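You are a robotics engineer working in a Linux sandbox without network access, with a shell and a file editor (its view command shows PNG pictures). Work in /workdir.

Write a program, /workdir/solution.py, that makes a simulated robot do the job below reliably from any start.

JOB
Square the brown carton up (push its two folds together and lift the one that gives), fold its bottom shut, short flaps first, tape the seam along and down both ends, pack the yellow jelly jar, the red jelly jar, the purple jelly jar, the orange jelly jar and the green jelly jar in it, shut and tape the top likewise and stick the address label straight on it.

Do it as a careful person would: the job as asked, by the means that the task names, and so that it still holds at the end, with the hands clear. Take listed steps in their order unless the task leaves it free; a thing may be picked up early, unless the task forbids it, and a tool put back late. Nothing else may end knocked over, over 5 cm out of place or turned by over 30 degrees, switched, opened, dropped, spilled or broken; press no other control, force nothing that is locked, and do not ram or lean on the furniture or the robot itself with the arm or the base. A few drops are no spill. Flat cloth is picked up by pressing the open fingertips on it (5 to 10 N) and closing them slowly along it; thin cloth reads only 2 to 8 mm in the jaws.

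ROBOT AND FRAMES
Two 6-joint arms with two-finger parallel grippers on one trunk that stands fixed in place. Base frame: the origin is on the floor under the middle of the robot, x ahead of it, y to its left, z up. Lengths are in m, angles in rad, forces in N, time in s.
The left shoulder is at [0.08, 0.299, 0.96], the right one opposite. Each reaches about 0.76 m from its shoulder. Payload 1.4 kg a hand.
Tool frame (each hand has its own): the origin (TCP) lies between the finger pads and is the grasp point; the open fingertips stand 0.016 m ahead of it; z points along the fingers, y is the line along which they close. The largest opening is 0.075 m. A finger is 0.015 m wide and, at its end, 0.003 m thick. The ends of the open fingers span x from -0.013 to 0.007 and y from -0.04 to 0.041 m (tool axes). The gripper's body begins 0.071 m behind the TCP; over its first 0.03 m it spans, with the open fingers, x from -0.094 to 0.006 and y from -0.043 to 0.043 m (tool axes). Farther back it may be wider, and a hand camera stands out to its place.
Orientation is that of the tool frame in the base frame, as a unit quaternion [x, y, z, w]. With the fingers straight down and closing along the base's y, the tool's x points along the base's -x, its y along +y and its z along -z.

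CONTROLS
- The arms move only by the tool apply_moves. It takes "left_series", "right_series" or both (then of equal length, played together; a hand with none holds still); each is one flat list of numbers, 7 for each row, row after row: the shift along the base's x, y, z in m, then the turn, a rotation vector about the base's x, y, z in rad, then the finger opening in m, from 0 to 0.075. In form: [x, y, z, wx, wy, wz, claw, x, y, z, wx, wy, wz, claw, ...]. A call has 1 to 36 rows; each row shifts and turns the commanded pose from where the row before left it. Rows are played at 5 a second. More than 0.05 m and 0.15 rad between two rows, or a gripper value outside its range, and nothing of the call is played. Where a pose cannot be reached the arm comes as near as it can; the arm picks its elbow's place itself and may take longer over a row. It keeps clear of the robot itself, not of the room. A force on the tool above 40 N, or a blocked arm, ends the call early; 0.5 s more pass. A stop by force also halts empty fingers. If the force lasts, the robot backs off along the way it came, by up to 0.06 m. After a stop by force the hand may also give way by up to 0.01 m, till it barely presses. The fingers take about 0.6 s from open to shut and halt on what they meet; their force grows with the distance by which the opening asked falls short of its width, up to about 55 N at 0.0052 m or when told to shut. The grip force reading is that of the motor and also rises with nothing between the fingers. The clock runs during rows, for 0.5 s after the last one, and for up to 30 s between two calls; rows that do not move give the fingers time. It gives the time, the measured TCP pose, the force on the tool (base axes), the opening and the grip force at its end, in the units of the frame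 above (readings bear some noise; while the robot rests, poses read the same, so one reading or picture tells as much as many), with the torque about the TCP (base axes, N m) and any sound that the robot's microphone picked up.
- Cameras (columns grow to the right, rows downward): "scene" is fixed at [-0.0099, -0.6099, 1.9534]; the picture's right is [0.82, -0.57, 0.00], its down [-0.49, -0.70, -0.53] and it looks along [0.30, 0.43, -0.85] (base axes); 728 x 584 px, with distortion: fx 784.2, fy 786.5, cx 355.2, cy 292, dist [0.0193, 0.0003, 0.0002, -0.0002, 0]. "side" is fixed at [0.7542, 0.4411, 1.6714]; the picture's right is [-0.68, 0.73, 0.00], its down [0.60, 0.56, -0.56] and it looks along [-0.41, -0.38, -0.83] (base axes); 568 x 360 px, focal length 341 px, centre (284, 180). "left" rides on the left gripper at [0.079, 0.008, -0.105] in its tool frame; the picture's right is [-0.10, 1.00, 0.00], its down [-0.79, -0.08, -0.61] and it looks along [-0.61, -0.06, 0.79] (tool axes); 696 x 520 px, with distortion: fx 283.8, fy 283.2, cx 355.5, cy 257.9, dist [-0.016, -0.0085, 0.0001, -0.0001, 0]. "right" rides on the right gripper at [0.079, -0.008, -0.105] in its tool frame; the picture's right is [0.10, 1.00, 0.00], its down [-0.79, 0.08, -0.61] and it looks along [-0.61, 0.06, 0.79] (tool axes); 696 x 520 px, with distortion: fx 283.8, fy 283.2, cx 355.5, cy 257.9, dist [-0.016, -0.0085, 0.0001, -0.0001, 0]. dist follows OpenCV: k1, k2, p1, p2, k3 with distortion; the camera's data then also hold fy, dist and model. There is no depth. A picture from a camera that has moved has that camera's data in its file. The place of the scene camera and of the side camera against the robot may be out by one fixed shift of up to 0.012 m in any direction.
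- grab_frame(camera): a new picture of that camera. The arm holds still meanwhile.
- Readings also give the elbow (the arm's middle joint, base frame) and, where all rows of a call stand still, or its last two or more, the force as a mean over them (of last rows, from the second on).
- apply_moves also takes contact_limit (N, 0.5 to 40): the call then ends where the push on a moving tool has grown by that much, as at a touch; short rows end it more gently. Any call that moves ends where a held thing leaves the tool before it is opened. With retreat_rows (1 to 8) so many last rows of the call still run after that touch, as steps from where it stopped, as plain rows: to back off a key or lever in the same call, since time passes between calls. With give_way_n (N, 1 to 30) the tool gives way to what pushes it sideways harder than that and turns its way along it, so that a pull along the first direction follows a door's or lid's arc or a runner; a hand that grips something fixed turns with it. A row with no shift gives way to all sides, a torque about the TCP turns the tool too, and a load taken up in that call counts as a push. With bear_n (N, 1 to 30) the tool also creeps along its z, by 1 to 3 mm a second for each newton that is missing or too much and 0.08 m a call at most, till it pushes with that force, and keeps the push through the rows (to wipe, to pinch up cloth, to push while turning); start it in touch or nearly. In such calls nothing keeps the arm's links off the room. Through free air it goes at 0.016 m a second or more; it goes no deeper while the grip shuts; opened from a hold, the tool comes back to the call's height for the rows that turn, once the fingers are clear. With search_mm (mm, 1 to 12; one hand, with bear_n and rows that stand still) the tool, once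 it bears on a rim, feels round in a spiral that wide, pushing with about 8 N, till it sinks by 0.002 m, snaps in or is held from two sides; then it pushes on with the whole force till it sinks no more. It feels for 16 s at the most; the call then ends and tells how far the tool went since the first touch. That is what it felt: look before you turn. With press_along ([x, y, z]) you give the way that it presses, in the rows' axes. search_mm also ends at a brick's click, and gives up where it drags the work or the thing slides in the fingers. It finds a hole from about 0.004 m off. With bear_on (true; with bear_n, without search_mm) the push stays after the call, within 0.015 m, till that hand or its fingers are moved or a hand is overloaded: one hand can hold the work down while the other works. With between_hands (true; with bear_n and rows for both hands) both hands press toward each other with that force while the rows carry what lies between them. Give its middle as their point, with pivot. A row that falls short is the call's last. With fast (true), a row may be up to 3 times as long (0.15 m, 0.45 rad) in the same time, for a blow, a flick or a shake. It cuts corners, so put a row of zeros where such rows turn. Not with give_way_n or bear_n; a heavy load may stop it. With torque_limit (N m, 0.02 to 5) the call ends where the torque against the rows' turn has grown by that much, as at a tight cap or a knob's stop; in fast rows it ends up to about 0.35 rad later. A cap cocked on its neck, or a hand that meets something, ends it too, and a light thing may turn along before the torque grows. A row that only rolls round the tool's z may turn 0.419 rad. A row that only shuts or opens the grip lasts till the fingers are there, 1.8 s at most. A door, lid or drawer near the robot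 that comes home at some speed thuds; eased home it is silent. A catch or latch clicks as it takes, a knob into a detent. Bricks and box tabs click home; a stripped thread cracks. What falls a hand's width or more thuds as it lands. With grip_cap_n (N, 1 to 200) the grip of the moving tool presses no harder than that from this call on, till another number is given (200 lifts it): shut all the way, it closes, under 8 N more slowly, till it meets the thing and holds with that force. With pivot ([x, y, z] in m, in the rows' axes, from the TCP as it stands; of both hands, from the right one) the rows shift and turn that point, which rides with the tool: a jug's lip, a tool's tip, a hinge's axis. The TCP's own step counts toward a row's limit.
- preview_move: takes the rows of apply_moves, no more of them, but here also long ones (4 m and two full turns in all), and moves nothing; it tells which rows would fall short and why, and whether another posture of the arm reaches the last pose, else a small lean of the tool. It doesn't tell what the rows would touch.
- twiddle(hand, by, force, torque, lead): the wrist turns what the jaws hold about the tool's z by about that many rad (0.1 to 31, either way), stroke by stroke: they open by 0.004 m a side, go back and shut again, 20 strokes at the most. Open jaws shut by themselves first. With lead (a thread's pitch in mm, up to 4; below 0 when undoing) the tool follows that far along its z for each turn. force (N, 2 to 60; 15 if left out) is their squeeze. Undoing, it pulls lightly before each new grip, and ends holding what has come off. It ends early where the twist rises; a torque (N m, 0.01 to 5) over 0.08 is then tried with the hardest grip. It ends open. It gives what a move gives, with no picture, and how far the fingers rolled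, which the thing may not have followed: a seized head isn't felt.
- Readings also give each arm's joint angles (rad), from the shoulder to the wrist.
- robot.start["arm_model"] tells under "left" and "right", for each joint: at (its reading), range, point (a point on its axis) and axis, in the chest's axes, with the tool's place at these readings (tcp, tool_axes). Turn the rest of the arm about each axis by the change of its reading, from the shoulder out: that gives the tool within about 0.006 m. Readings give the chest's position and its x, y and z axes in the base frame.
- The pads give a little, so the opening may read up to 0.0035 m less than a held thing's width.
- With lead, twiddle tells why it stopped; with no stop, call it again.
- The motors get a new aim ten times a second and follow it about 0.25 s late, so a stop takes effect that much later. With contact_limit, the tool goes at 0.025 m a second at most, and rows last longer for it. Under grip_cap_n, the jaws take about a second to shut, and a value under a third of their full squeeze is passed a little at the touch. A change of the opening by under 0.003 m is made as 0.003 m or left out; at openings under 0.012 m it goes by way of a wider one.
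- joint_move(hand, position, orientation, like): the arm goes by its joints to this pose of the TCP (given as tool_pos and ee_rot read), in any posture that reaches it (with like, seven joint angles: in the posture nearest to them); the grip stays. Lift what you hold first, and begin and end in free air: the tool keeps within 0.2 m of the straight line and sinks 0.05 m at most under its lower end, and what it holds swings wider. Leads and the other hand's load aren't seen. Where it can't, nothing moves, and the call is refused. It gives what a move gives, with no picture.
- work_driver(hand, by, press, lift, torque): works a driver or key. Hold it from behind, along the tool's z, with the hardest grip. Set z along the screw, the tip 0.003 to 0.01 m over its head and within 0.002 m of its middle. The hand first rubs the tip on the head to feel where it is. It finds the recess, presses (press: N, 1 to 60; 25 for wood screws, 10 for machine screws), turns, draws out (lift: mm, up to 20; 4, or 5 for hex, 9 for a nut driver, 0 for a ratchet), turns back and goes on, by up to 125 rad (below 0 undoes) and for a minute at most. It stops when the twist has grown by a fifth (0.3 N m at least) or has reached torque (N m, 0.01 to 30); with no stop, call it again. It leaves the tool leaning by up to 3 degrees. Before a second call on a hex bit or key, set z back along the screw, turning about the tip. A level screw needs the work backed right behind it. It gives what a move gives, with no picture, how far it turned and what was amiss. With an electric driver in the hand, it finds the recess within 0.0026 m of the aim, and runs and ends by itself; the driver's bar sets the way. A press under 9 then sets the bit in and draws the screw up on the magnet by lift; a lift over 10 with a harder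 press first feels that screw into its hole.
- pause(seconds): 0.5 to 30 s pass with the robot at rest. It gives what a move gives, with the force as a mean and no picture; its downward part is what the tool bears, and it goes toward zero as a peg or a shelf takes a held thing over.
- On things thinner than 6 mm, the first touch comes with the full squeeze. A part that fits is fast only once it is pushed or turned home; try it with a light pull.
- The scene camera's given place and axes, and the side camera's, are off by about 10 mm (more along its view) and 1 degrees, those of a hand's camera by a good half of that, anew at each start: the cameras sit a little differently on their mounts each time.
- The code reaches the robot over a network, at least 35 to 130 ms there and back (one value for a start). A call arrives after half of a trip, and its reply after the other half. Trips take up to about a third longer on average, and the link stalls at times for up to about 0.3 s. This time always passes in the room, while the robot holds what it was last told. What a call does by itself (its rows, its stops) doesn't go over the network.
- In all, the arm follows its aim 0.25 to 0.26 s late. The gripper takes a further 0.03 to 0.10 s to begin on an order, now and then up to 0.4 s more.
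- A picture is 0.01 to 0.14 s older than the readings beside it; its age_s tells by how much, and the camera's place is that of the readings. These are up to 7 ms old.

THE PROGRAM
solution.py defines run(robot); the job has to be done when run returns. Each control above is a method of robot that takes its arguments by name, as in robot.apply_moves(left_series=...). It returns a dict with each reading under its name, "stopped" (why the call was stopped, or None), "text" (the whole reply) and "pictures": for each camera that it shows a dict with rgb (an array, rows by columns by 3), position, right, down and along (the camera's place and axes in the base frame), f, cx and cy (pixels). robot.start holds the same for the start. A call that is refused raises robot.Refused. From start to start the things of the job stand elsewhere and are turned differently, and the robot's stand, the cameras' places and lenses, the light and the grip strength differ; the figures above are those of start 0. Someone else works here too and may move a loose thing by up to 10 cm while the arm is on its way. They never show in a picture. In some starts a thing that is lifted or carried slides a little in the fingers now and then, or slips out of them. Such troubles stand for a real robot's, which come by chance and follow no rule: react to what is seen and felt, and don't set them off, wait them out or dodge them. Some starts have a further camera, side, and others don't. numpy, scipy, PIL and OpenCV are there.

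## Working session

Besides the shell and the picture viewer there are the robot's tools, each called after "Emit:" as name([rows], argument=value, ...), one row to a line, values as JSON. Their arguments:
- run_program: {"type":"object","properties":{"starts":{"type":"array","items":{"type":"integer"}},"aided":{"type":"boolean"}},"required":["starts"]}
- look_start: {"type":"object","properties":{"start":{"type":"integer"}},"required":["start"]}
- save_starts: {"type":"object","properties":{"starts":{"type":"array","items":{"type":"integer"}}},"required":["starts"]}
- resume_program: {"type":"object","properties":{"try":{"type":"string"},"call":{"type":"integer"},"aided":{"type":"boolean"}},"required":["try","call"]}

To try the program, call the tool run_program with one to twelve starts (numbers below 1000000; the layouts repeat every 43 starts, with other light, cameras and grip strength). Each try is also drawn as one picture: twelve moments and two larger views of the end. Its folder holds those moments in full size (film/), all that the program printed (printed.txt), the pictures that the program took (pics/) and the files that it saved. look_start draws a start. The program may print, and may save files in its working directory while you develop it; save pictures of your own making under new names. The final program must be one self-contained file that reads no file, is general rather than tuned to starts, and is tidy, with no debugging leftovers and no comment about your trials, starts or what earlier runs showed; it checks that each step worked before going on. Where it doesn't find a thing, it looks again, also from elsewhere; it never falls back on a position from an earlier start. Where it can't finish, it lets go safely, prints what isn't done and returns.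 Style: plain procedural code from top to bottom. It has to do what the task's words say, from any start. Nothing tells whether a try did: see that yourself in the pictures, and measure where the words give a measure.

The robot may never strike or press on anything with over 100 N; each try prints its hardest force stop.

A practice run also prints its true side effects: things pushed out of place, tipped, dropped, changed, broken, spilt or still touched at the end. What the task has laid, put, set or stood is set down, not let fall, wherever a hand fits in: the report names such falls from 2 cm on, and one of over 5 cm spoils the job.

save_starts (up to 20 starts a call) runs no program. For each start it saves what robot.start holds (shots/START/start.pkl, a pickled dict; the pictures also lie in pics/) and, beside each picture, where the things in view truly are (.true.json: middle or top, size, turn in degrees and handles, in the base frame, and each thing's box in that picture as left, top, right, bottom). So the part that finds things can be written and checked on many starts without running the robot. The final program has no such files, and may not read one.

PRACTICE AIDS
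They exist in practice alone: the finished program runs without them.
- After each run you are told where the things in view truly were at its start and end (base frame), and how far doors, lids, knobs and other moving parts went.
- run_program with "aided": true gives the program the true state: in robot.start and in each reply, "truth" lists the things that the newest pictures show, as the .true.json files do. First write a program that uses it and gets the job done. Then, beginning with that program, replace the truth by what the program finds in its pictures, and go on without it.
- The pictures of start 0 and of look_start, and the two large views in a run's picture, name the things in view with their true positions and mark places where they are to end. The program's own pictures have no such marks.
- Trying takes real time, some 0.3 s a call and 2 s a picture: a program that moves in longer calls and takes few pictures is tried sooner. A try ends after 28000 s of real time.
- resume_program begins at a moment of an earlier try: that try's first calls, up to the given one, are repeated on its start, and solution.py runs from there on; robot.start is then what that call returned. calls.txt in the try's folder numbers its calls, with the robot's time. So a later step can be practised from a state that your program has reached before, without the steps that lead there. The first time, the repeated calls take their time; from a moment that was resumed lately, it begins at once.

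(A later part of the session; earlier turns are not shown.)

```bash
cd /workdir && cat src/c_room.py src/d_carton.py src/e_see.py src/f_find.py
```

```text
# ---------------------------------------------------------------- keeping clear
# The arms are balls (x, y, z, radius); everything else is boxes (middle, axes, half sizes).

def balls(*rows):
    return np.array(rows, float).reshape(-1, 4)


UPPER_BALLS = balls(*[(0, 0, z, 0.045) for z in (0.09, 0.15, 0.21, 0.264)])
FORE_BALLS = balls(*[(x, 0, 0.06, 0.036) for x in (0.03, 0.08, 0.13, 0.18)])
WRIST_BALLS = balls((0, 0.015, 0, 0.04), (0, -0.015, 0, 0.04), (0.03, 0, 0.06, 0.03), (WRIST, 0, 0.07, 0.04))
PALM_BALLS = balls(*[(x, y, -0.058, 0.02) for x in (-0.01, -0.044, -0.078) for y in (-0.028, 0.028)],
                   *[(-0.044, 0, z, 0.036) for z in (-0.09, -0.125, -0.16, -0.185)],
                   (0.015, 0, -0.112, 0.012), (0.045, 0, -0.112, 0.012), (0.085, 0.01, -0.112, 0.024), (0.085, -0.01, -0.112, 0.024))
FINGER_BALLS = balls((0, 0.002, 0.011, 0.006), *[(x, 0.006, -0.004, 0.008) for x in (0.001, -0.014, -0.029)],
                     *[(x, 0.01, -0.022, 0.012) for x in (-0.003, -0.027, -0.05)],
                     *[(x, 0.015, -0.039, 0.016) for x in (-0.007, -0.04, -0.074)])
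ROBOT_BOXES = [(vec(0, 0, 0.76), np.eye(3), vec(0.15, 0.41, 0.1)), (vec(-0.02, 0, 1.1), np.eye(3), vec(0.1, 0.12, 0.3))]


def placed(group, p, R):
    return np.column_stack([group[:, :3] @ R.T + p, group[:, 3]])


def arm_balls(hand, q, claw):
    finger = FINGER_BALLS + (0, claw / 2, 0, 0)
    tool = np.vstack([PALM_BALLS, finger, finger * (1, -1, 1, 1), S.held[hand]])
    return np.vstack([placed(g, *frame) for g, frame in zip((UPPER_BALLS, FORE_BALLS, WRIST_BALLS, tool), links(hand, q))])


def pose_balls(hand, waypoint):
    return arm_balls(hand, inverse(hand, *waypoint[:2])[0], waypoint[2])


def gaps(group, boxes, others=balls()):
    """For each ball, its distance from the nearest box or other ball."""
    gap = np.full(group.shape[:-1], 1.0)
    for middle, axes, half in boxes:
        out = abs((group[..., :3] - middle) @ axes) - half
        gap = np.minimum(gap, np.linalg.norm(np.maximum(out, 0), axis=-1) + np.minimum(out.max(-1), 0))
    if len(others):
        apart = cdist(group[..., :3].reshape(-1, 3), others[:, :3]) - others[:, 3]
        gap = np.minimum(gap, apart.min(1).reshape(gap.shape))
    return gap - group[..., 3]


def slab(top, beyond=-1.0):
    return vec(beyond + 1, 0, top - 0.5), np.eye(3), vec(1, 2, 0.5)


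def other_arm(hand):
    return pose_balls(OTHER[hand], S.aim[OTHER[hand]])


def route(hand, goal):
    """Joint angles of a short way to the goal on which every part of the arm keeps or gains room."""
    claw = max(goal[2], S.aim[hand][2])
    ends = np.array([inverse(hand, *w[:2])[0] for w in (S.aim[hand], goal)])
    groups = [([slab(S.table + CLUTTER, 0.26), slab(S.table + 0.3, BACK)], balls()), (ROBOT_BOXES, balls()),
              (carton_boxes(), balls()), ([], other_arm(hand))]
    at_ends = np.array([arm_balls(hand, q, claw) for q in ends])
    room_at_ends = [gaps(at_ends, *g) for g in groups]
    column = balls(*[(*ARM_BASE[hand][:2], z, 0.07) for z in (0.9, 0.97, 1.04)])

    def cost(vias):
        corners = np.vstack([ends[0], vias, ends[1]])
        steps = abs(np.diff(corners, axis=0)).max(1)
        way = np.vstack([np.linspace(a, b, 2 + int(d / 0.09))[1:] for a, b, d in zip(corners, corners[1:], steps)])
        swept = np.array([arm_balls(hand, q, claw) for q in way])
        away = np.linalg.norm(swept[:, None, :, :3] - at_ends[:, :, :3], axis=3)
        lack = max(0, -gaps(swept[:, 12:], [], column).min())
        for group, room in zip(groups, room_at_ends):
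            need = np.minimum(0.03, (room - 0.006 + 0.15 * away).min(1))
            lack += max(0, (need - gaps(swept, *group)).max())
        return lack, steps.sum()

    low, high = JOINT_LOW + 0.15 + S.errors[hand][:6], JOINT_HIGH - 0.15 + S.errors[hand][:6]
    best = np.linspace(*ends, 4)[1:3]
    lack, length = cost(best)
    chance = np.random.default_rng(0)
    for attempt in range(600):
        if lack < 0.001 and (attempt == 0 or attempt > 40):
            break
        change = chance.normal(0, chance.choice([0.04, 0.12, 0.35]), (2, 6)) * chance.integers(0, 2, (2, 6))
        trial = np.clip(best + (change[0] if attempt % 3 == 0 else change), low, high)
        result = cost(trial)
        if 100 * result[0] + result[1] < 100 * lack + length:
            best, (lack, length) = trial, result
    if lack > 0.012:
        raise Trouble(f"no free way for the {hand} arm")
    return np.vstack([ends[0], best, ends[1]])


def travel(hand, goal, speed=0.25):
    """Takes the hand through free air to a pose."""
    corners = route(hand, goal)
    way = np.vstack([np.linspace(a, b, 2 + int(abs(b - a).max() / 0.12))[1:] for a, b in zip(corners, corners[1:])])
    S.trim[hand] = np.zeros(6)
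    return move(hand, *[(*forward(hand, q), goal[2], NO_PUSH) for q in way], speed=speed)


# ---------------------------------------------------------------- the carton's shape
# Its frame: u along the seam, w across it, z out of the opening that is worked on, origin in that opening's middle.
# Flaps, in this order: at -u, +u (the short ones), -w, +w (the long ones); they stand at 0 and lie shut at 90 degrees.

HALF_LENGTH, HALF_WIDTH, WALL, FLAP, CARD = 0.11, 0.075, 0.101, 0.075, 0.0035
CLUTTER, BACK = 0.075, 0.7
LYING, STANDING = rot_x(np.pi / 2), np.eye(3)


def carton(x, y, table, yaw, skew, flaps, stance, under):
    """The carton at rest on the table, with its walls and flaps as boxes."""
    across = vec(np.cos(rad(skew)), np.sin(rad(skew)), 0)
    aslant = vec(across[1], -across[0], 0)
    parts = []
    for k, (to, along, half, out) in enumerate([(-HALF_LENGTH * EX, across, HALF_WIDTH, -aslant), (HALF_LENGTH * EX, across, HALF_WIDTH, aslant),
                                                (-HALF_WIDTH * across, EX, HALF_LENGTH, -EY), (HALF_WIDTH * across, EX, HALF_LENGTH, EY)]):
        sunk = CARD * (k < 2)
        parts.append((to + out * CARD / 2 - EZ * WALL / 2, (along, EZ, out), (half, WALL / 2 - sunk)))
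        for up, a, hinge in ((EZ, rad(flaps[k]), 0), (-EZ, rad(under), WALL)):
            lies, face = up * np.cos(a) - out * np.sin(a), out * np.cos(a) + up * np.sin(a)
            parts.append((to - EZ * hinge - up * sunk + face * CARD / 2 + lies * FLAP / 2, (along, lies, face), (half - 0.003, FLAP / 2)))
    axes = rot_z(rad(yaw)) @ stance
    height = CARD + (HALF_WIDTH * across[1] if stance[2, 2] < 0.5 else WALL + (FLAP - CARD) * (under < 45))
    middle = vec(x, y, table + height)
    boxes = [(middle + axes @ m, axes @ np.array(A).T, vec(*half, CARD / 2)) for m, A, half in parts]
    return SimpleNamespace(middle=middle, axes=axes, table=table, yaw=yaw, skew=skew, flaps=np.array(flaps, float),
                           stance=stance, under=under, boxes=boxes)


def carton_boxes():
    return S.box.boxes


# ---------------------------------------------------------------- seeing

def project(view, points):
    """Pixels of points, and which of them the picture shows beside the arms."""
    local = (points - view["place"]) @ view["axes"]
    xy = local[..., :2] / np.maximum(local[..., 2:], 0.02)
    K, dist = lens(view)
    r2 = np.minimum((xy * xy).sum(-1, keepdims=True), 3)
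    pixels = xy * (1 + dist[0] * r2 + dist[1] * r2 * r2) * (K[0, 0], K[1, 1]) + K[:2, 2]
    index = np.clip(pixels + 0.5, 0, np.array(view["free"].shape[::-1]) - 1).astype(int)
    return pixels, view["free"][index[..., 1], index[..., 0]] & (local[..., 2] > 0.03)


def free_pixels(view):
    """Where neither this hand, nor the other arm, nor the picture's border is in the way."""
    free = np.zeros(view["rgb"].shape[:2], np.uint8)
    free[4:-4, 4:-4] = 1
    errors = S.errors[view["hand"]]
    tool = dict(view, place=view["mount"][0] + errors[6:9], axes=turn(errors[9:]) @ view["mount"][1], free=free)
    inner, outer = view["claw"] / 2 - 0.003, view["claw"] / 2 + 0.004
    finger = np.array([(0.009, inner, 0.017), (0.009, outer + 0.002, 0.017), (-0.012, inner, 0.017), (-0.09, inner, -0.04),
                       (-0.09, outer + 0.03, -0.04), (0.01, outer + 0.032, -0.038), (0.01, inner, -0.05), (0.01, outer + 0.03, -0.055)])
    palm = np.array([(x, y, z) for x in (-0.094, 0.01) for y in (-0.055, 0.055) for z in (-0.04, -0.085)])
    around = np.vstack([np.eye(3), -np.eye(3), CORNERS / np.sqrt(3)])
    outlines = [project(tool, part)[0] for part in (finger, finger * (1, -1, 1), palm)]
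    outlines += [project(dict(view, free=free), ball[:3] + around * (ball[3] * 1.1 + 0.002))[0] for ball in view["other arm"]
                 if (ball[:3] - view["place"]) @ view["axes"][:, 2] > ball[3] + 0.02]
    for outline in outlines:
        cv2.fillConvexPoly(free, cv2.convexHull(outline.astype(np.int32)), 0)
    return free > 0


def sample(image, pixels):
    flat = pixels.reshape(-1, pixels.shape[-2], 2).astype(np.float32)
    return cv2.remap(image, flat, None, cv2.INTER_LINEAR).reshape(pixels.shape[:-1] + image.shape[2:])


def grid(low, high, z, step):
    x, y = np.meshgrid(np.arange(low[0], high[0], step), np.arange(low[1], high[1], step), indexing="ij")
    return np.stack([x, y, np.full_like(x, z)], -1)


def consensus(views, points, images):
    """For each point the median of the images over the views that show it; zero where none does."""
    layers, count = [], 0
    for view, image in zip(views, images):
        pixels, shown = project(view, points)
        layers.append(np.where(shown[..., None], sample(np.atleast_3d(image), pixels).reshape(*shown.shape, -1), np.inf).astype(np.float32))
        count = count + shown[None, ..., None]
    layers = np.sort(layers, axis=0)
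    middle = np.take_along_axis(layers, np.maximum(count - 1, 0) // 2, 0) + np.take_along_axis(layers, count // 2, 0)
    return np.where(count > 0, middle / 2, 0)[0]


# An outline is a set of points on edges, the edges' directions, and boxes that can hide them.

CORNERS = np.array([(a, b, c) for a in (-1, 1) for b in (-1, 1) for c in (-1, 1)], float)
ALONG_EDGE = np.array([-0.75, -0.45, -0.15, 0.15, 0.45, 0.75])
EDGE_POINTS = np.array([np.roll([t, a, b], k) for k in range(3) for a in (-1, 1) for b in (-1, 1) for t in ALONG_EDGE])
EDGE_WAYS = np.repeat(np.eye(3), 4 * len(ALONG_EDGE), axis=0)


def box_edges(boxes, sides=2):
    count = 4 * len(ALONG_EDGE) * sides
    return (np.vstack([m + (EDGE_POINTS[:count] * half) @ A.T for m, A, half in boxes]),
            np.vstack([EDGE_WAYS[:count] @ A.T for _, A, _ in boxes]))


def circle(middle, radius, count=24):
    a = np.linspace(0, 2 * np.pi, count, endpoint=False)
    return middle + radius * np.column_stack([np.cos(a), np.sin(a), 0 * a]), np.column_stack([-np.sin(a), np.cos(a), 0 * a])


def drum(middle, radius, half_height):
    """Boxes that fill an upright cylinder."""
    return [(middle, rot_z(a), vec(0.92 * radius, 0.38 * radius, half_height)) for a in np.arange(4) * np.pi / 4]


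def outline_at(p, R, edges, boxes):
    return np.vstack([e[0] for e in edges]) @ R.T + p, np.vstack([e[1] for e in edges]) @ R.T, boxes_at(p, R, boxes)


def boxes_at(p, R, boxes):
    return [(p + R @ middle, R @ axes, half) for middle, axes, half in boxes]


def hidden(points, eye, boxes):
    out = np.zeros(len(points), bool)
    for middle, axes, half in boxes:
        start, way = (points - middle) @ axes, (eye - points) @ axes + 1e-9
        a, b = (0.0003 - half - start) / way, (half - 0.0003 - start) / way
        out |= np.maximum(np.minimum(a, b).max(1), 0) < np.minimum(np.maximum(a, b).min(1), 1)
    return out


def across_edges(view, outline, reach):
    """The outline's visible points: which they are, their pixels, the normals there, and how much edge lies along these."""
    points, ways, boxes = outline
    pixels, shown = project(view, points)
    along = project(view, points + 0.001 * ways)[0] - pixels
    length = np.linalg.norm(along, axis=1, keepdims=True)
    keep = np.flatnonzero(shown & (length[:, 0] > 0.15) & ~hidden(points, view["place"], boxes))
    along = along[keep] / length[keep]
    normal = along[:, ::-1] * (1, -1)
    if not len(keep):
        return keep, pixels[keep], normal, np.zeros((0, 2 * reach + 1))
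    line = pixels[keep, None] + np.arange(-reach - 1, reach + 2)[:, None] * normal[:, None]
    colours = np.array([sample(view["smooth"], line + t * along[:, None]) for t in (-4, -2, 0, 2, 4)])
    steps = colours[:, :, 2:] - colours[:, :, :-2]
    strength = np.maximum(np.linalg.norm(steps.mean(0), axis=2) - np.linalg.norm(steps.std(0), axis=2), 0)
    index = np.clip(line[:, 1:-1], 0, np.array(view["free"].shape[::-1]) - 1).astype(int)
    return keep, pixels[keep], normal, strength * view["free"][index[..., 1], index[..., 0]]


def support(views, outline, tolerance=1.5):
    """Which points lie on an edge in the pictures (0 to 1), summed over the views, and in how many they are visible."""
    found, visible = np.zeros((2, len(outline[0])))
    reach = int(2 * tolerance) + 1
    for view in views:
        keep, _, _, strength = across_edges(view, outline, reach + 1)
        found[keep] += (edge_peaks(strength) * np.exp(-0.5 * (np.arange(-reach, reach + 1) / tolerance) ** 2)).max(1, initial=0)
        visible[keep] += 1
    return found, visible


def edge_peaks(strength):
    inner = strength[:, 1:-1]
    return inner ** 2 / (inner ** 2 + 36) * (inner >= np.maximum(strength[:, :-2], strength[:, 2:]))


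def fit_edges(views, shape, x, spread, scales=(8, 6, 4, 3, 2, 1.5, 1.2)):
    """Tunes the numbers x, each about as far as its spread, till shape(x) lies on the pictures' edges."""
    x0, spread = np.array(x, float), np.array(spread, float)
    z = np.zeros(len(x0))
    for scale in scales:
        outline = shape(x0 + z * spread)
        moved = np.array([shape(x0 + (z + 0.01 * d) * spread)[0] for d in np.eye(len(z))])
        reach = int(2.5 * scale) + 1
        offsets, slopes, peaks = np.arange(-reach, reach + 1), [], []
        for view in views:
            keep, pixels, normal, strength = across_edges(view, outline, reach + 1)
            slopes.append(np.einsum("kni,ni->nk", project(view, moved[:, keep])[0] - pixels, normal) / 0.01)
            peaks.append(edge_peaks(strength))
        slopes, peaks, change = np.vstack(slopes), np.vstack(peaks), np.zeros(len(z))
        for _ in range(4):
            weight = peaks * np.exp(-0.5 * ((offsets - (slopes @ change)[:, None]) / scale) ** 2)
            weight /= (weight.sum(1, keepdims=True) + 0.25) * (scale + 2) ** 2
            change = np.linalg.solve(slopes.T @ (slopes * weight.sum(1, keepdims=True)) + np.eye(len(z)), slopes.T @ (weight @ offsets) - z)
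        z += change
    found, visible = support(views, shape(x0 + z * spread))
    return x0 + z * spread, found.sum() / (visible.sum() + 5)


def match(layers, points, pattern, yaws):
    """Slides and turns a pattern over top-down layers; gives the best x, y, yaw and its score.

    The pattern holds, for each layer, rows of x, y and weight."""
    step = points[1, 0, 0] - points[0, 0, 0]
    size = int(max(np.hypot(*rows[:, :2].T).max() for rows in pattern) / step) + 2
    best = (None, -np.inf)
    for yaw in yaws:
        score = 0
        for layer, rows in zip(layers, pattern):
            kernel = np.zeros((2 * size + 1, 2 * size + 1), np.float32)
            np.add.at(kernel, tuple(np.round(rows[:, :2] @ rot_z(rad(yaw))[:2, :2].T / step).astype(int).T + size), rows[:, 2])
            score = score + cv2.filter2D(layer.astype(np.float32), -1, kernel, borderType=cv2.BORDER_CONSTANT)
        at = np.unravel_index(score.argmax(), score.shape)
        if score[at] > best[1]:
            best = (vec(*points[at][:2], yaw), score[at])
    return best


# ---------------------------------------------------------------- finding the things

TABLE_LOW, TABLE_HIGH = (0.2, -0.78), (0.8, 0.72)
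# hue, its tolerance, least and most saturation, least and most brightness
COLOURS = {"yellow": (48, 9, 0.5, 1.2, 0.35, 1.2), "red": (-2, 15, 0.3, 1.2, 0.15, 1.2), "purple": (-62, 48, 0.15, 1.2, 0.08, 0.75),
           "orange": (26, 9, 0.58, 1.2, 0.4, 1.2), "green": (95, 30, 0.2, 1.2, 0.15, 1.2), "brown": (37, 20, 0.14, 0.65, 0.3, 1.2),
           "white": (0, 400, -1, 0.17, 0.55, 1.2), "dark": (0, 400, -1, 1.2, -1, 0.42)}


def colour_map(view, name):
    hue, tolerance, pale, vivid, dim, bright = COLOURS[name]
    h, s, v = cv2.split(cv2.cvtColor(view["smooth"] / 255, cv2.COLOR_RGB2HSV))
    margins = [(tolerance - abs((h - hue + 180) % 360 - 180)) / 4, (s - pale) / 0.1, (vivid - s) / 0.1, (v - dim) / 0.1, (bright - v) / 0.1]
    return np.clip(0.5 + np.min(margins, axis=0), 0, 1)


def colour_layer(views, points, name):
    """How many of the views that show each point give it that colour, as a share."""
    total, count = 0, 0.3
    for view in views:
        pixels, shown = project(view, points)
        total, count = total + shown * sample(colour_map(view, name), pixels), count + shown
    return total / count


def weighted(points, total):
    return np.column_stack([points[:, :2], np.full(len(points), total / len(points))])


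def patch(x0, x1, y0, y1):
    return grid((x0 + 0.001, y0 + 0.001), (x1, y1), 0, 0.002).reshape(-1, 3)


def ring(x, y, inner, outer):
    points = patch(-outer, outer, -outer, outer)
    distance = np.linalg.norm(points, axis=1)
    return points[(distance >= inner) & (distance <= outer)] + (x, y, 0)


def window(near, z):
    return grid(*((TABLE_LOW, TABLE_HIGH) if near is None else (near[:2] - 0.3, near[:2] + 0.3)), z, 0.002)


def carton_outline(box):
    return *box_edges(box.boxes), box.boxes


def fit_carton(views, box, spread, **options):
    """Spread: of place, table height, yaw, skew and flaps."""
    def made(x):
        return carton(*x[:5], x[5:], box.stance, box.under)

    x, score = fit_edges(views, lambda x: carton_outline(made(x)), [*box.middle[:2], box.table, box.yaw, box.skew, *box.flaps],
                         [spread[0], *spread[:4], *[spread[4]] * 4], **options)
    return made(x), score


def find_flat_carton(views, table):
    edges, _, boxes = carton_outline(carton(0, 0, 0, 0, 2, [0] * 4, LYING, 0))
    lines = edges[~hidden(edges, EZ, boxes)]
    pattern = [np.vstack([weighted(lines, 1), weighted(np.vstack([lines + 0.009 * c for c in CORNERS[::2]]), -1)]),
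               weighted(patch(-0.185, 0.185, -0.125, 0.125), 0.6)]
    points = window(None, table + 0.009)
    top = consensus(views, points, [v["smooth"] for v in views])
    slope = np.linalg.norm([ndimage.gaussian_filter(top, (0.8, 0.8, 0), order=o) for o in ((1, 0, 0), (0, 1, 0))], axis=(0, 3))
    layers = [ndimage.gaussian_filter(slope ** 2 / (slope ** 2 + 4), 0.8), colour_layer(views, points, "brown")]
    (x, y, yaw), _ = match(layers, points, pattern, np.arange(-150, -29, 1.5))
    return fit_carton(views, carton(x, y, table, yaw, 2, [0] * 4, LYING, 0), (0.01, 0.01, 2, 0.1, 0.1), scales=(4, 3, 3, 2, 2, 1.5, 1.2))


# The tape gun's frame: origin in the roller's middle, x away from the handle, y toward the roll, z along the roller.
GUN_MIDDLE, ROLL = 0.03, vec(-0.104, 0.056, 0)
GUN_DIMS = vec(-0.104, 0.056, 0.052, 0.036, 0.025, -0.225, 0.024, 0.003, 0.06, 0.011, 0.015)


def gun_shape(d):
    roll = vec(d[0], d[1], 0)
    handle = (d[5:8], np.eye(3), d[8:11])
    edges = [circle(roll + EZ * d[4], d[2], 36), circle(roll - EZ * d[4], d[2], 36), circle(roll + EZ * d[4], d[3], 24),
             circle(EZ * d[4], 0.011, 12), box_edges([handle], 3)]
    return edges, [handle] + drum(roll, d[2], d[4]) + drum(0 * EZ, 0.011, d[4])


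def find_gun(views, near=None):
    points = window(near, S.table + 0.05)
    red = [weighted(ring(*ROLL[:2], 0, 0.034), 0.5), weighted(patch(-0.28, -0.17, 0.015, 0.033), 0.5),
           weighted(patch(-0.28, -0.17, -0.01, 0.002), -0.2), weighted(patch(-0.28, -0.17, 0.046, 0.058), -0.2),
           weighted(ring(*ROLL[:2], 0.04, 0.05), -0.4)]
    (x, y, yaw), rough = match([colour_layer(views, points, "red")], points, [np.vstack(red) + (0.14, 0, 0)], np.arange(-60, 61, 2))
    p = vec(x, y, S.table + GUN_MIDDLE) + rot_z(rad(yaw))[:, 0] * 0.14
    return p, yaw, rough


def jar_shape(d):
    return [circle(EZ * d[2], d[0]), circle(EZ * d[1], d[0])], drum(EZ * d[2] / 2, d[0], d[2] / 2)


def find_jar(views, name, near=None, without=()):
    points = window(near, S.table + 0.062)
    layer = colour_layer(views, points, name)
    for middle, radius in without:
        layer[np.linalg.norm(points[..., :2] - middle[:2], axis=2) < radius] = 0
    (x, y, _), rough = match([layer], points, [np.vstack([weighted(ring(0, 0, 0, 0.023), 1), weighted(ring(0, 0, 0.028, 0.038), -1)])], [0])
    return vec(x, y, S.table), rough


def find_label(views, near=None):
    points = window(near, S.table + 0.075)
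    dark = np.vstack([patch(-0.025, 0.075, 0.042, 0.056), patch(-0.025, 0.075, -0.056, -0.042), patch(0.062, 0.078, -0.042, 0.042)])
    white = colour_layer(views, points, "white")
    pattern = [np.vstack([weighted(patch(-0.055, 0.055, -0.036, 0.036), 0.6), weighted(dark, -0.3)]), weighted(dark, 0.4)]
    (x, y, yaw), rough = match([white, colour_layer(views, points, "dark")], points, pattern, np.arange(-70, 71, 2))
    return vec(x, y, S.table + 0.075), yaw, rough
```

```bash
cd /workdir && cat dev/lib.py dev/data.py dev/dry.py last.sh z.sh lay.py; cat /tmp/a.py
```

```text
# dev harness: production parts + logging, resume, cached calibration
import glob,os,json,pickle,sys,hashlib,time
for _f in sorted(glob.glob('/workdir/src/*.py')): exec(compile(open(_f).read(),_f,'exec'))
from PIL import Image
np.set_printoptions(precision=3,suppress=True,linewidth=200)
L,R_=LEFT,RIGHT
class D: n=0; hist={}; tag=''; quiet=False
def log(*a):
    with open('log.txt','a') as f: print(*a,file=f)
def truth(name): return [t for t in S.reply.get('truth',[]) if t['name']==name]
def tsum():
    o=[]
    for t in S.reply.get('truth',[]):
        n=t['name']
        if n=='brown carton': o.append(f"C{t['centre']} y{t['yaw']:.0f} t{t['tilt']}".replace(', ',' '))
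        elif 'now' in t: o.append(''.join(w[0] for w in n.split()[2:4])+f":{t['now']:.0f}")
    return ' '.join(sorted(o))
def snap():
    D.hist[D.n]=pickle.dumps({k:v for k,v in vars(S).items() if k not in('robot','reply','views')})
    with open('hist.pkl','ab') as f: pickle.dump((D.n,D.hist[D.n]),f)
_call,_play,_look,_anchor=call,play,look,anchor
def call(name,**a):
    snap(); r=_call(name,**a); D.n+=1
    if name=='grab_frame':
        p=r['pictures'][a['camera']]; os.makedirs('my',exist_ok=True); Image.fromarray(p['rgb']).save(f"my/{D.n:03d}_{a['camera']}.png")
    return r
def show(hs,tag=''):
    r=S.reply; out=f"#{D.n} [{r['time_s']:.0f}] {tag} "
    for h in hs:
        p,R=where(h); c,Rc=S.aim[h][:2]
        out+=f"{h[0].upper()}{p} e{((p-c)*1000).round().astype(int)} r{np.degrees(np.linalg.norm(rotvec(R@Rc.T))):.0f} F{np.round(force(h)).astype(int)} o{opening(h)*1000:.0f} g{r[h+'_gripper_force']:.0f} "
    if r['stopped']: out+=' STOP '+str(r['stopped'])[:80]
    for k in r:
        if 'reach' in k or 'sound' in k or 'hear' in k: out+=f' {k[:24]}:{str(r[k])[:90]}'
    log(' '.join(out.split()).replace('[ ','['),tsum())
def play(rows,**kw):
    for h,v in rows.items():
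        m=min(v,key=lambda w:reserve(h,*w[:2]))
        if reserve(h,*m[:2])<0: log('  !reserve',h,round(reserve(h,*m[:2]),2),motor_angles(h,*m[:2])[0].round(2))
        if reserve(h,*m[:2])<-0.08: raise Trouble('reach')
    r=_play(rows,**kw)
    pickle.dump((D.n,S.command,{k:v for k,v in S.reply.items() if k!='pictures'}),open('replies.pkl','ab'))
    if not D.quiet or r or any('reach' in k for k in S.reply): show(rows,sys._getframe(2).f_code.co_name[:6] if sys._getframe(2).f_code.co_name not in('move','run') else '')
    return r
def look(hand,picture=None):
    v=_look(hand,picture)
    if picture is None: pickle.dump({k:x for k,x in v.items() if k not in('rgb','smooth','free')},open(f"my/{D.n:03d}_{hand}.pkl",'wb'))
    return v
def grab(c):
    if c in HANDS: return look(c)
    p=call('grab_frame',camera=c)['pictures'][c]; pickle.dump({k:x for k,x in p.items() if k!='rgb'},open(f"my/{D.n:03d}_{c}.pkl",'wb')); return p
def revive(V):
    S.held=getattr(S,'held',{h:balls() for h in HANDS})
    for i,v in enumerate(V):
        v['smooth']=cv2.GaussianBlur(v['rgb'].astype(np.float32),(0,0),0.7); v.setdefault('claw',0.075)
        if 'other arm' not in v:
            o=V[i^1] if len(V)==20 else None; v['other arm']=arm_balls(o['hand'],o['joints']+S.errors[o['hand']][:6],0.075) if o else balls()
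        v['free']=free_pixels(v)
    return V
def lean(V): return [{k:x for k,x in v.items() if k not in('smooth','free')} for v in V]
def init(robot,src=None,n=None,fresh=False):
    begin(robot); D.n=0; D.hist={}
    if src:
        src=glob.glob(f'/workdir/runs/{src}*')[0]; f=open(src+'/hist.pkl','rb')
        try:
            while 1: k,v=pickle.load(f); D.hist[k]=v
        except EOFError: pass
        with open('hist.pkl','wb') as g:
            for k in D.hist:
                if k<n: pickle.dump((k,D.hist[k]),g)
        vars(S).update(pickle.loads(D.hist[n])); S.aim={h:(*a[:3],np.r_[a[3],0,0,0][:6]) for h,a in S.aim.items()}; D.n=n; S.views=revive(pickle.load(open(S.cache,'rb'))[3]); return
    key=hashlib.md5(repr([robot.start['left_tool_pos'],robot.start['right_tool_pos'],robot.start['pictures']['left']['f']]).encode()).hexdigest()[:8]
    os.makedirs('/workdir/cache',exist_ok=True); S.cache=f'/workdir/cache/{key}.pkl'; log(os.getcwd(),key)
    if os.path.exists(S.cache) and not fresh:
        S.errors,S.doubt,S.points,S.views=pickle.load(open(S.cache,'rb')); revive(S.views); S.aim={h:(*where(h),WIDE,NO_PUSH) for h in HANDS}
    else:
        D.quiet=True; S.views=calibrate(); D.quiet=False; pickle.dump((S.errors,S.doubt,S.points,lean(S.views)),open(S.cache,'wb'))
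        for h in HANDS: log(h,np.degrees(S.errors[h][:6]).round(2),(S.errors[h][6:9]*1000).round(1),np.degrees(S.errors[h][9:]).round(2),len(S.points))
def tip(p,R,off=(0,0,0.016)): return np.array(p)-R@np.array(off)
T=0.7345
def main(f):
    def run(robot):
        try: f(robot)
        except BaseException:
            import traceback; log(traceback.format_exc()[-900:])
        finally: snap()
    return run
def gun_axes(d,n,phi):
    c,s=np.cos(rad(phi)),np.sin(rad(phi)); h=d*c+n*s; u=n*c-d*s
    return np.column_stack([-h,u,np.cross(n,d)])
def azv(az): return vec(np.cos(rad(az)),np.sin(rad(az)),0)
def gpose(p,G,push=np.zeros(3)):
    P,R=p+G@S.grip[0],G@S.grip[1]
    w=np.r_[push,np.cross(p-(P+R@TIP),push)]
    return P,R,0.0,w
def gwhere():
    P,R=where(R_); G=R@S.grip[1].T; return P-G@S.grip[0],G
def tgun():
    t=truth('red tape gun'); return t and (t[0]['centre'],t[0]['yaw'],t[0]['tilt'],t[0].get('handles'))
def camto(h,c,target,up=-15,claw=0.075,do=True):
    v=S.views[0 if h==L else 1]; m,A=v['mount']; c=np.array(c)
    z=unit(np.array(target)-c); best=None
    for a in range(0,360,10):
        x=unit(np.cross(z,[np.cos(rad(a)),np.sin(rad(a)),0.01])); 
        for x in (x,np.cross(z,x)):
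            C=np.column_stack([x,np.cross(z,x),z])@rot_x(rad(up)); R=C@A.T; p=c-R@m
            s=min(reserve(h,p,R),0.2)-abs(rotvec(R@S.aim[h][1].T)).sum()*0.02
            if (p+R@TIP)[2]>0.78 and (best is None or s>best[0]): best=(s,p,R)
    if do: go(h,best[1],best[2],claw)
    return best
def glog(tag=''):
    p,G=gwhere(); log('  gun',tag,p,'ga',G[:,0].round(2),'F',force(R_).round(1),'M',S.reply['right_torque'],tgun())
def cf(u,w,z): return S.c+S.A@vec(u,w,z)
def cR(heading,tilt,roll=0,lean=0): return S.A@rot_z(rad(90+heading))@rot_x(rad(lean))@pointing(0,tilt,roll)
def tp(h,u,w,z,R,claw=None,push=None): return pose(h,cf(u,w,z)-R@TIP,R,claw,push)
def flap(h,which,b,r,along,R,f=4.0,claw=None,off=0.006):
    "which: 'l','r' (short), 'f','b' (long); b angle; r from hinge; along = coordinate along the hinge"
    n={'l':-EX,'r':EX,'f':-EY,'b':EY}[which]; half=0.11 if which in 'lr' else 0.075; z0=-0.004 if which in 'lr' else 0
    a=rad(b); out=n*np.cos(a)+EZ*np.sin(a); d=EZ*np.cos(a)-n*np.sin(a)
    p=n*half+EZ*z0+d*r+out*off+(EY if which in 'lr' else EX)*along
    return tp(h,*p,R,claw,-S.A@out*f)
def inf(h): p,R=where(h); return (S.A.T@(p+R@TIP-S.c))
def retruth():
    t=truth('brown carton')[0]; A=rot_z(rad(t['yaw'])); c=vec(*t['centre'])+A@vec(0,0.0768,0); log('  frame',S.A.T@(c-S.c)*[1,1,0],t['yaw']); S.c=vec(c[0],c[1],S.c[2]); S.A=A
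def flap(h,which,b,r,along,R,f=3.0,claw=None,off=0.006,fr=0.0,shift=(0,0,0)):
    n={'l':-EX,'r':EX,'f':-EY,'b':EY}[which]; half=0.11 if which in 'lr' else 0.075; z0=-0.004 if which in 'lr' else 0
    a=rad(b); out=n*np.cos(a)+EZ*np.sin(a); d=EZ*np.cos(a)-n*np.sin(a)
    p=n*half+EZ*z0+d*r+out*off+(EY if which in 'lr' else EX)*along+vec(*shift)
    return tp(h,*p,R,claw,-S.A@(out*f+d*fr))
def t2m(p): return rot_z(rad(2.1))@vec(*p)+vec(0.0095,-0.002,-0.0055)
def retruth():
    t=truth('brown carton')[0]; A=rot_z(rad(t['yaw']+2.1)); c=t2m(t['centre'])+A@vec(0.003,0.0768,0); log('  frame',S.A.T@(c-S.c)*[1,1,0],t['yaw']); S.c=vec(c[0],c[1],S.c[2]); S.A=A
def tp(h,u,w,z,R,claw=None,push=NO_PUSH): return pose(h,cf(u,w,z)-R@TIP,R,claw,push)
def cv(*a): return S.A@vec(*a)
def both(): log('   L',inf(L),'R',inf(R_))
def fold(h,which,angles,r,along,R,f,brace=None,fr=2.0,fmax=12,shift=(0,0,0)):
    n={'l':-EX,'r':EX,'f':-EY,'b':EY}[which]
    for b in angles:
        off=0.006+max(0,0.007*(1-b/40)); out=S.A@(n*np.cos(rad(b))+EZ*np.sin(rad(b)))
        w=flap(h,which,b,r,along,R,f=f,fr=fr*np.cos(rad(b)),off=off,shift=shift); paths={h:[w]}
        if brace: paths.update(brace(w))
        move_both(paths,speed=0.04); lag=(where(h)[0]-w[0])@out; f=np.clip(f+200*lag,1,fmax); log('    lag',round(lag*1000),'f',round(f,1))
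    return f
def about(w,point,spin,push=NO_PUSH,claw=None):
    Q=turn(spin); return point+Q@(w[0]-point),Q@w[1],w[2] if claw is None else claw,np.r_[push,0,0,0][:6]
def firm(*hands,gain=0.7,lim=0.2):
    for h in hands:
        miss=inverse(h,*S.aim[h][:2])[0]-inverse(h,*where(h))[0]; S.trim[h]=np.clip(S.trim[h]+gain*miss,-lim*vec(.2,.2,.2,1,1,1),lim*vec(.2,.2,.2,1,1,1))
def straddle(h,u,wn,z,o,R,push=NO_PUSH):
    "pose with the near (-w) fingertip's inner edge at (u,wn,z)"
    y=R[:,1]*np.sign(R[:,1]@S.A[:,1])
    return pose(h,cf(u,wn,z)+y*o/2-R@TIP,R,o,np.r_[push,0,0,0][:6])
def arc(b,r=0.06,off=0.004):
    a=rad(b); return -0.075+r*np.sin(a)-off*np.cos(a), r*np.cos(a)+off*np.sin(a)
def miss(h): p,R=where(h); return S.aim[h][0]+S.aim[h][1]@TIP-p-R@TIP
def follow(goals,within=0.004,tries=3,speed=0.04,gain=0.7):
    move_both({h:[w] for h,w in goals.items()},speed=speed)
    for _ in range(tries):
        off=[h for h in goals if np.linalg.norm(miss(h))>within]
        if not off: break
        firm(*off,gain=gain,lim=0.25); move_both({h:[S.aim[h]] for h in off})
def roof(U,o=0.075,steps=((0.042,7,12),(0.035,5,14),(0.025,4,15),(0.015,3,16),(0.005,3,16),(0.004,3,15))):
    for z,t,f in steps:
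        zm=inf(L)[2]; o=min(o,2*(0.075-np.sqrt(max(0.05**2-(zm-0.004)**2,0))))
        move(L,tp(L,U,0,z,cR(0,t,-90),o,cv(0,0,-f)),speed=0.04)
def getgun(tilt=25):
    R=pointing(7,tilt,0); p=vec(0.4449,-0.3149,T+0.033)
    move(R_,*swing(R_,pose(R_,p-R[:,2]*0.1,R,0.05,NO_PUSH)))
    go(R_,p,speed=0.1); settle(R_); go(R_,claw=0.0); move(R_,pose(R_),pose(R_))
    P,R=where(R_); G=rot_z(rad(7)); c=vec(0.6532,-0.3208,T+0.03); S.grip=(G.T@(P-c),G.T@R)
    S.load[R_]=(3.7,S.grip[1].T@(vec(-0.115,0.04,0)-S.grip[0])); S.trim[R_]=np.zeros(6)
    shift(R_,vec(0,0,0.1),speed=0.1)
def gcf(tag=''):
    p,G=gwhere(); log('  roller',tag,S.A.T@(p-S.c),'ga',(S.A.T@G[:,0]).round(2),'gn',(S.A.T@G[:,2]).round(2),'F',(S.A.T@force(R_)).round(1))
def gmove(pts,speed=0.04):
    "pts: (u,z,phi_top,push(u,z))"
    u=S.A[:,0]
    return move(R_,*[gpose(cf(p[0],0,p[1]),gun_axes(-u,EZ,p[2]),cv(p[3][0],0,p[3][1]) if len(p)>3 else np.zeros(3)) for p in pts],speed=speed)
def gres(u,z,phi): return round(reserve(R_,*gpose(cf(u,0,z),gun_axes(-S.A[:,0],EZ,phi))[:2]),2)
def gst(n,d,tag=''):
    p,G=gwhere(); q=S.A.T@(p-S.c); h=-G[:,0]
    log(D.n,tag,q,'phi',round(np.degrees(np.arctan2(h@n,h@d))),'skew',round(np.degrees(G[:,2]@n),1),'F',(S.A.T@force(R_)).round(0),S.reply.get('heard',''))
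    return 'heard' in S.reply
def offw():
    c=truth('brown carton'); g=truth('red tape gun')
    if not(c and g): return None
    A=rot_z(rad(c[0]['yaw'])); m=vec(*c[0]['centre'])+A@vec(0,0.0768,0)
    return [round(float((vec(*p)-m)@A[:,1]),3) for p in (g[0]['centre'],g[0]['handles'][0])],c[0]['yaw'],g[0]['yaw'],g[0]['tilt']
def hpose(h,p,G,push=np.zeros(3),claw=0.0):
    g=S.grips[h]; P,R=p+G@g[0],G@g[1]
    return P,R,claw,np.r_[push,np.cross(p-(P+R@TIP),push)]
def hwhere(h):
    P,R=where(h); g=S.grips[h]; G=R@g[1].T; return P-G@g[0],G
def hload(h,share=1.0): g=S.grips[h]; S.load[h]=(3.7*share,g[1].T@(vec(-0.115,0.04,0)-g[0]))
def hst(h,tag=''):
    p,G=hwhere(h); q=S.A.T@(p-S.c); x=S.A.T@-G[:,0]; z=S.A.T@G[:,2]
    log(D.n,tag,(q*1000).round().astype(int),'phi',round(np.degrees(np.arctan2(x[2],x[0]))),'gz',z[[0,2]].round(2),'F',(S.A.T@force(h)).round().astype(int),offw(),S.reply.get('heard',''))
    return S.reply.get('heard','')
def getgun2():
    G=rot_z(rad(7)); c=vec(0.6532,-0.3208,T+0.03); S.grips={R_:(vec(-0.197,0.024,0.003),pointing(0,30,0))}
    p,R=hpose(R_,c,G)[:2]
    move(R_,*swing(R_,pose(R_,p-R[:,2]*0.1,R,0.05,NO_PUSH)))
    go(R_,p,speed=0.1); settle(R_); go(R_,claw=0.0); move(R_,pose(R_),pose(R_))
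    P,R=where(R_); S.grips[R_]=(G.T@(P-c),G.T@R); hload(R_); S.trim[R_]=np.zeros(6)
    shift(R_,vec(0,0,0.1),speed=0.1)
def rollers(h,pts,bias,d,holder=None,speed=0.04,gain=0.6,tag=''):
    "pts: (u,z,phi,fu,fz) carton frame; bias mutable"
    ws=[hpose(h,cf(x,0,z)+bias,gun_axes(d,EZ,phi),cv(fu,0,fz)) for x,z,phi,fu,fz in pts]
    paths={h:ws}
    if holder: paths[holder]=[pose(holder,push=cv(-0.8*q[3],0,-15)) for q in pts]
    move_both(paths,speed=speed); x,z,phi,fu,fz=pts[-1]
    e=cf(x,0,z)-hwhere(h)[0]; n=cv(fu,0,fz)
    if n.any(): n=unit(n); e-=n*(e@n)
    bias+=gain*e; bias[:]=np.clip(bias,-0.03,0.03)
    return hst(h,tag)
_retruth=retruth
def retruth():
    if truth('brown carton'): _retruth()
def rollers(h,pts,y,d,holder=None,speed=0.04,tag=''):
    "pts: (u,z,phi,fu,fz) carton frame"
    paths={h:[hpose(h,cf(x,y,z),gun_axes(d,EZ,phi),cv(fu,0,fz)) for x,z,phi,fu,fz in pts]}
    if holder: paths[holder]=[pose(holder,push=cv(-0.8*q[3],0,-16)) for q in pts]
    move_both(paths,speed=speed); return hst(h,tag)
def droop(h,a): g=S.grips[h]; S.grips[h]=(g[0],rot_y(-rad(a))@g[1])
LGRIP=(vec(-0.24,0.024,0.005),tool_axes(vec(np.sin(rad(10)),0,np.cos(rad(10))),EX)); RGRIP=(vec(-0.197,0.024,0.003),pointing(0,30,0))
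HG=rot_z(rad(8))@rot_y(rad(5))@rot_x(rad(90)); HP=vec(0.39,-0.03,1.07)-HG@vec(-0.22,0.024,0)
def handover(a,b):
    S.grips[b]=LGRIP if b==L else RGRIP
    w=hpose(b,HP,HG,claw=0.06); back=pose(b,w[0]-w[1][:,2]*0.07,w[1],0.06,NO_PUSH)
    move_both({a:swing(a,hpose(a,HP,HG))}); move(b,*swing(b,back)); settle(a); p,G=hwhere(a)
    move(b,hpose(b,p,G,claw=0.06),speed=0.08); settle(b); grab(b)
    go(b,claw=0.0); move(b,pose(b),pose(b))
    p,G=hwhere(a); P,R=where(b); g=(G.T@(P-p),G.T@R); log('grip',g[0],np.degrees(rotvec(g[1]@S.grips[b][1].T)),opening(b))
    S.grips[b]=(g[0]*[1,0,1]+vec(0,0.024,0),rot_y(rotvec(g[1]@S.grips[b][1].T)[1])@S.grips[b][1])
    hload(b); S.load[a]=NO_LOAD
    move_both({a:[pose(a,claw=0.06)]*3,b:[pose(b)]*3}); shift(a,-S.aim[a][1][:,2]*0.08,speed=0.1); S.trim={h:np.zeros(6) for h in HANDS}
def strip(h,end,stop,phi=118):
    o=L if h==R_ else R_; d=-end*S.A[:,0]
    def r(*p,y=0,**k): return rollers(h,[(end*x,z,ph,-end*fu,-fz) for x,z,ph,fu,fz in p],y,d,o,**k)
    for y in (0,0.008,-0.008,0.016,-0.016):
        r((0.135,-0.04,phi,0,0),y=y,tag='off'); settle(h)
        if r((0.125,-0.04,phi,0,0),(0.124,-0.038,phi,6,0),y=y,tag='press') or r((0.124,-0.028,phi,6,0),y=y,tag='up'): break
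    else: raise Trouble('no start')
    r((0.124,-0.012,phi,6,0),y=y,tag='up')
    for z in (-0.004,0.002,0.008):
        r((0.124,z,phi,5,0),y=y,tag='up')
        if (hwhere(h)[0]-S.c)[2]>-0.012: break
    r((0.124,0.008,phi,1,0),(0.122,0.026,phi+4,0,0),y=y,tag='over'); settle(h,within=0.003)
    r((0.108,0.024,phi+4,0,0),(0.108,0.0145,phi+4,0,1),(0.106,0.0145,phi+4,0,5),y=y,tag='top')
    for x in np.arange(0.08,stop-0.001,-0.03): r((x,0.0145,phi+4,0,5),y=y,tag='top')
    for ph in (130,136,142):
        if r((stop,0.0145,ph,0,4),y=y,tag='tilt')=='snap': break
    r((stop,0.04,132,0,0),y=y,tag='lift'); r((stop+0.03,0.09,135,0,0),y=y,tag="back"); r((stop+0.04,0.15,150,0,0),y=y,tag="back")
def putgun():
    G=rot_z(rad(7)); c=vec(0.6532,-0.3208,T+0.03)
    move(R_,*swing(R_,hpose(R_,c+EZ*0.12,G)),hpose(R_,c+EZ*0.02,G)); settle(R_); move(R_,hpose(R_,c+EZ*0.002,G),speed=0.04)
    S.load[R_]=NO_LOAD; move(R_,pose(R_),pose(R_)); move(R_,*[pose(R_,claw=0.05)]*3); shift(R_,-S.aim[R_][1][:,2]*0.1,speed=0.1); S.trim[R_]=np.zeros(6)
def sqgrip(h,th,beta,rho):
    n=EX*(-1 if h==L else 1); t=vec(0,np.sin(rad(th)),-np.cos(rad(th))); z=t*np.cos(rad(beta))-n*np.sin(rad(beta))
    return tool_axes(z,-n)@rot_z(rad(rho))
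def squeeze(c,A,grips,f=0,gap=0,claws={}):
    "c axle centre, A carton axes; grips: tool axes in the carton frame"
    out={}
    for h,Rg in grips.items():
        n=A[:,0]*(-1 if h==L else 1); R=A@Rg; out[h]=pose(h,c+n*(0.1135+0.003+gap)-R@TIP,R,claws.get(h,0.0),-f*n)
    return out
def paths(*steps): return {h:[s[h] for s in steps] for h in steps[0]}
import sys; sys.path.insert(0,'/workdir/dev'); sys.path.insert(0,'/workdir')
from ortho import *
import lay
def surveys():
    out={}
    for r in sorted(glob.glob('/workdir/runs/*_start*')):
        try: k=open(r+'/log.txt').readline().split()
        except: continue
        if len(k)==2 and len(k[1])==8 and os.path.exists(f'/workdir/cache/{k[1]}.pkl'): out[int(r.split('start')[1])]=f'/workdir/cache/{k[1]}.pkl'
    return out
def use(s):
    S.errors,S.doubt,S.points,S.views=pickle.load(open(surveys()[s],'rb')); return revive(S.views)

def overlay(v,outline,scale=1.0,margin=25,color=(0,255,0),crop=True):
    keep,px,nm,st=across_edges(v,outline,2)
    if len(keep)<3: return None
    lo=np.maximum(px.min(0)-margin,0).astype(int) if crop else np.zeros(2,int); hi=(px.max(0)+margin).astype(int) if crop else (9999,9999)
    im=cv2.resize(v['rgb'][lo[1]:hi[1],lo[0]:hi[0]],None,fx=scale,fy=scale,interpolation=cv2.INTER_CUBIC)
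    for p,n,s in zip((px-lo+0.5)*scale-0.5,nm,st.max(1)):
        t=n[::-1]*(1,-1)*3; cv2.line(im,tuple(((p-t)*16).astype(int)),tuple(((p+t)*16).astype(int)),color if s>5 else (255,0,255),1,cv2.LINE_AA,4)
    return im
def pack(ims,W=1500):
    x=y=h=0; pos=[]; ims=[i for i in ims if i is not None]
    for im in ims:
        if x and x+im.shape[1]>W: x=0; y+=h; h=0
        pos.append((x,y)); x+=im.shape[1]; h=max(h,im.shape[0])
    o=np.zeros((y+h,max(p[0]+i.shape[1] for p,i in zip(pos,ims)),3),np.uint8)
    for (x,y),im in zip(pos,ims): o[y:y+im.shape[0],x:x+im.shape[1]]=im if im.ndim==3 else im[...,None]
    Image.fromarray(o).save('/workdir/v/m.png')
def tr(s,name): return [t for t in lay.things(s) if t['name']==name]
"dry run of solution.py on a kinematic stand-in: catches reach problems and typos"
import sys,os,pickle,glob,shutil,re
os.makedirs('/tmp/dry',exist_ok=True); os.chdir('/tmp/dry'); [os.remove(f) for f in glob.glob('*.*')]
sys.path.insert(0,'/workdir/dev'); import lib; from lib import *
class Fake:
    class Refused(Exception): pass
    def __init__(s):
        s.start=pickle.load(open(f'/workdir/shots/{os.environ.get("START",17)}/start.pkl','rb')); s.r=dict(s.start); s.t=0; s.pics=s.start['pictures']; s.r.pop('pictures'); s.r['truth']=[]; s.r['stopped']=None; s.r['heard']='rip'
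    def sync(s):
        for h in HANDS:
            p,R=S.command[h]; q=inverse(h,p,R)[0]
            if S.aim[h][3].any() or S.load[h][0]: q=q-torques(h,q,S.aim[h][3])/STIFFNESS
            k=SIDE[h]; p,R=forward(h,q)
            s.r[h+'_joint angles']=[-k*q[0],q[1],0,q[2],q[3],k*q[4]+np.pi/2,-k*q[5]]; s.r[h+'_tool_pos']=p.tolist(); s.r[h+'_ee_rot']=Rotation.from_matrix(R).as_quat().tolist(); s.r[h+'_opening']=S.aim[h][2]; S.joints[h]=q
        S.reply=s.r
    def apply_moves(s,**k): s.r['time_s']+=0.5+max(len(v) for n,v in k.items() if 'series' in n)/35; return s.r
    def joint_move(s,**k): return s.r
    def pause(s,**k): return s.r
    def grab_frame(s,camera): return {**s.r,'pictures':{camera:s.pics[camera]}}
F=Fake(); _p=lib._play
def _play(rows,**k): r=_p(rows,**k); F.sync(); return r
lib._play=_play; _i=lib.init
def init(*a,**k): _i(*a,**k); F.sync()
lib.init=init
g={}; exec(open(sys.argv[1] if len(sys.argv)>1 else '/workdir/solution.py').read(),g); g['run'](F)
t=open('log.txt').read() if os.path.exists('log.txt') else ''
if os.environ.get('V'): print(t)
else:
    bad=[l for l in t.split('\n') if '!' in l]; print('\n'.join(bad[:8])); 
    if 'Error' in t or 'Trouble' in t: print(t[-900:])
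    print('dry: calls',D.n,'time',round(F.r['time_s']))
#!/bin/bash
# usage: last.sh cols scale [crop] : prints the log of the newest run, montage of its pictures
R=$(ls -d /workdir/runs/* | sort -V | tail -1); echo $R; cat $R/log.txt | cut -c1-${W:-260} | tail -${N:-60}; rm -f /workdir/v/m.png
[ -n "$1" ] && python3 /workdir/dev/mont.py $3 $1 $2 $R/my/*.png
#!/bin/bash
# z.sh scale file:l,t,r,b ...   (files in newest run's my/, or run/file)
R=$(ls -d /workdir/runs/* | sort -V | tail -1); python3 - $R "$@" <<'P'
import sys,glob
from PIL import Image,ImageDraw
R=sys.argv[1]; sc=float(sys.argv[2]); ims=[]
for a in sys.argv[3:]:
    f,_,b=a.partition(':')
    fs=sorted(glob.glob('/workdir/runs/'+f.split('/')[0]+'*/my/'+f.split('/')[1]+'*.png') if '/' in f else glob.glob(R+'/my/'+f+'*.png'))
    for f in fs:
        im=Image.open(f)
        if b: im=im.crop(tuple(map(int,b.split(','))))
        im=im.resize((int(im.width*sc),int(im.height*sc)),Image.LANCZOS); ImageDraw.Draw(im).text((2,2),f.split('/')[-1],fill='yellow'); ims.append(im)
x=y=h=0; pos=[]
for im in ims:
    if x and x+im.width>1500: x=0; y+=h; h=0
    pos.append((x,y)); x+=im.width; h=max(h,im.height)
o=Image.new('RGB',(max(p[0]+i.width for p,i in zip(pos,ims)),y+h))
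for p,im in zip(pos,ims): o.paste(im,p)
o.save('/workdir/v/m.png')
P
import json,glob,pickle,numpy as np
def things(s):
    T={}
    for f in glob.glob(f'/workdir/shots/{s}/pics/*.true.json'):
        for t in json.load(open(f))['things']:
            T[(t['name'],tuple(t.get('centre',t.get('top'))))]=t
    return list(T.values())
if __name__=='__main__':
  names=set()
  for s in range(43):
    T=things(s)
    d=pickle.load(open(f'shots/{s}/start.pkl','rb'))
    g=lambda n:[t for t in T if t['name']==n]
    f=lambda n:' '.join('(%.2f,%.2f,%d)'%(*(t.get('centre') or t.get('top'))[:2],t['yaw']) for t in g(n))
    names|={t['name'] for t in T}
    print(s,'C',f('brown carton') or 'i'+f('brown carton inside'),'G',f('red tape gun'),'L',f('address label'),'J',' '.join('(%.2f,%.2f)'%tuple(t['centre'][:2]) for t in g('jelly jar')),'S' if 'side' in d['pictures'] else '-', d['pictures']['scene']['position'].round(1), 'z',g('jelly jar')[0]['foot_top_z'][0])
  print(names)
import sys; sys.path.insert(0,'/workdir/dev')
from data import *
ims=[]; B={}
for s in sorted(surveys()):
    V=use(s); t0=time.time(); b,sc=find_flat_carton(V,0.734); t=tr(s,'brown carton')[0]; S.table=b.table
    f=b.boxes[6][0]; Q=rot_z(rad(b.yaw-t['yaw'])); m=lambda p:f*(1,1,0)+Q@((vec(*p)-t['centre'])*(1,1,0))
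    p,yaw,r=find_gun(V); out=f'{s} flat {sc:.2f} {b.table:.4f} gun {r:.2f} {yaw} '
    G0=GUN_DIMS
    x,sg=fit_edges(V,lambda x:outline_at(x[:3],rot_z(rad(x[3])),*gun_shape(x[4:])),[*p,yaw,*G0],[0.01,0.01,0.01,3,1e-5,1e-5,*[0.002]*2,1e-5,*[0.003]*6],scales=(4,3,3,2,2,1.5,1.2,1.2))
    print(out,round(sg,2),((x[:3]-p)*1000).round(1),x[3].round(1),(x[4:]*1000).round(1))
    if s==17: ims+=[overlay(V[k],outline_at(x[:3],rot_z(rad(x[3])),*gun_shape(x[4:])),2) for k in (3,7,5)]
    c,yaw,r=find_label(V)
    x2,sl=fit_edges(V,lambda x:outline_at(x[:3],rot_z(rad(x[3])),[box_edges([(0*EZ,np.eye(3),vec(0.057,0.038,0))])],[]),[*c,yaw],[0.01,0.01,0.01,3],scales=(3,3,2,2,1.5,1.2))
    out=f'    label {r:.2f} {sl:.2f} {((x2[:3]-c)*1000).round(1)} {((x2[:3]-m(tr(s,"address label")[0]["centre"]))[:2]*1000).round()} |'
    J=np.array([m(t2['centre']) for t2 in tr(s,'jelly jar')]); G=rot_z(rad(x[3]))
    for n in ('yellow','red','purple','orange','green'):
        c,r=find_jar(V,n,without=[(x[:3]+G@vec(a,b_,0),r_) for a,b_,r_ in ((-0.104,0.056,0.065),(-0.04,0.02,0.04),(-0.19,0.024,0.035),(-0.23,0.024,0.035),(-0.27,0.024,0.035))])
        x3,sj=fit_edges(V,lambda x:outline_at(x[:3],np.eye(3),*jar_shape(x[3:])),[*c,0.025,0.053,0.065],[0.005,0.005,1e-5,0.002,0.003,0.005],scales=(3,2,2,1.5,1.2))
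        out+=f' {n[0]} {r:.2f} {sj:.2f} e{np.linalg.norm((J-x3[:3])[:,:2],axis=1).min()*1000:.0f} {(x3[3:]*1000).round(1)}'
        if s==17 and n in('red','green'): ims+=[overlay(V[k],outline_at(x3[:3],np.eye(3),*jar_shape(x3[3:])),4,10) for k in (2,3,4,5)]
    print(out,round(time.time()-t0))
pack(ims,1500)
```

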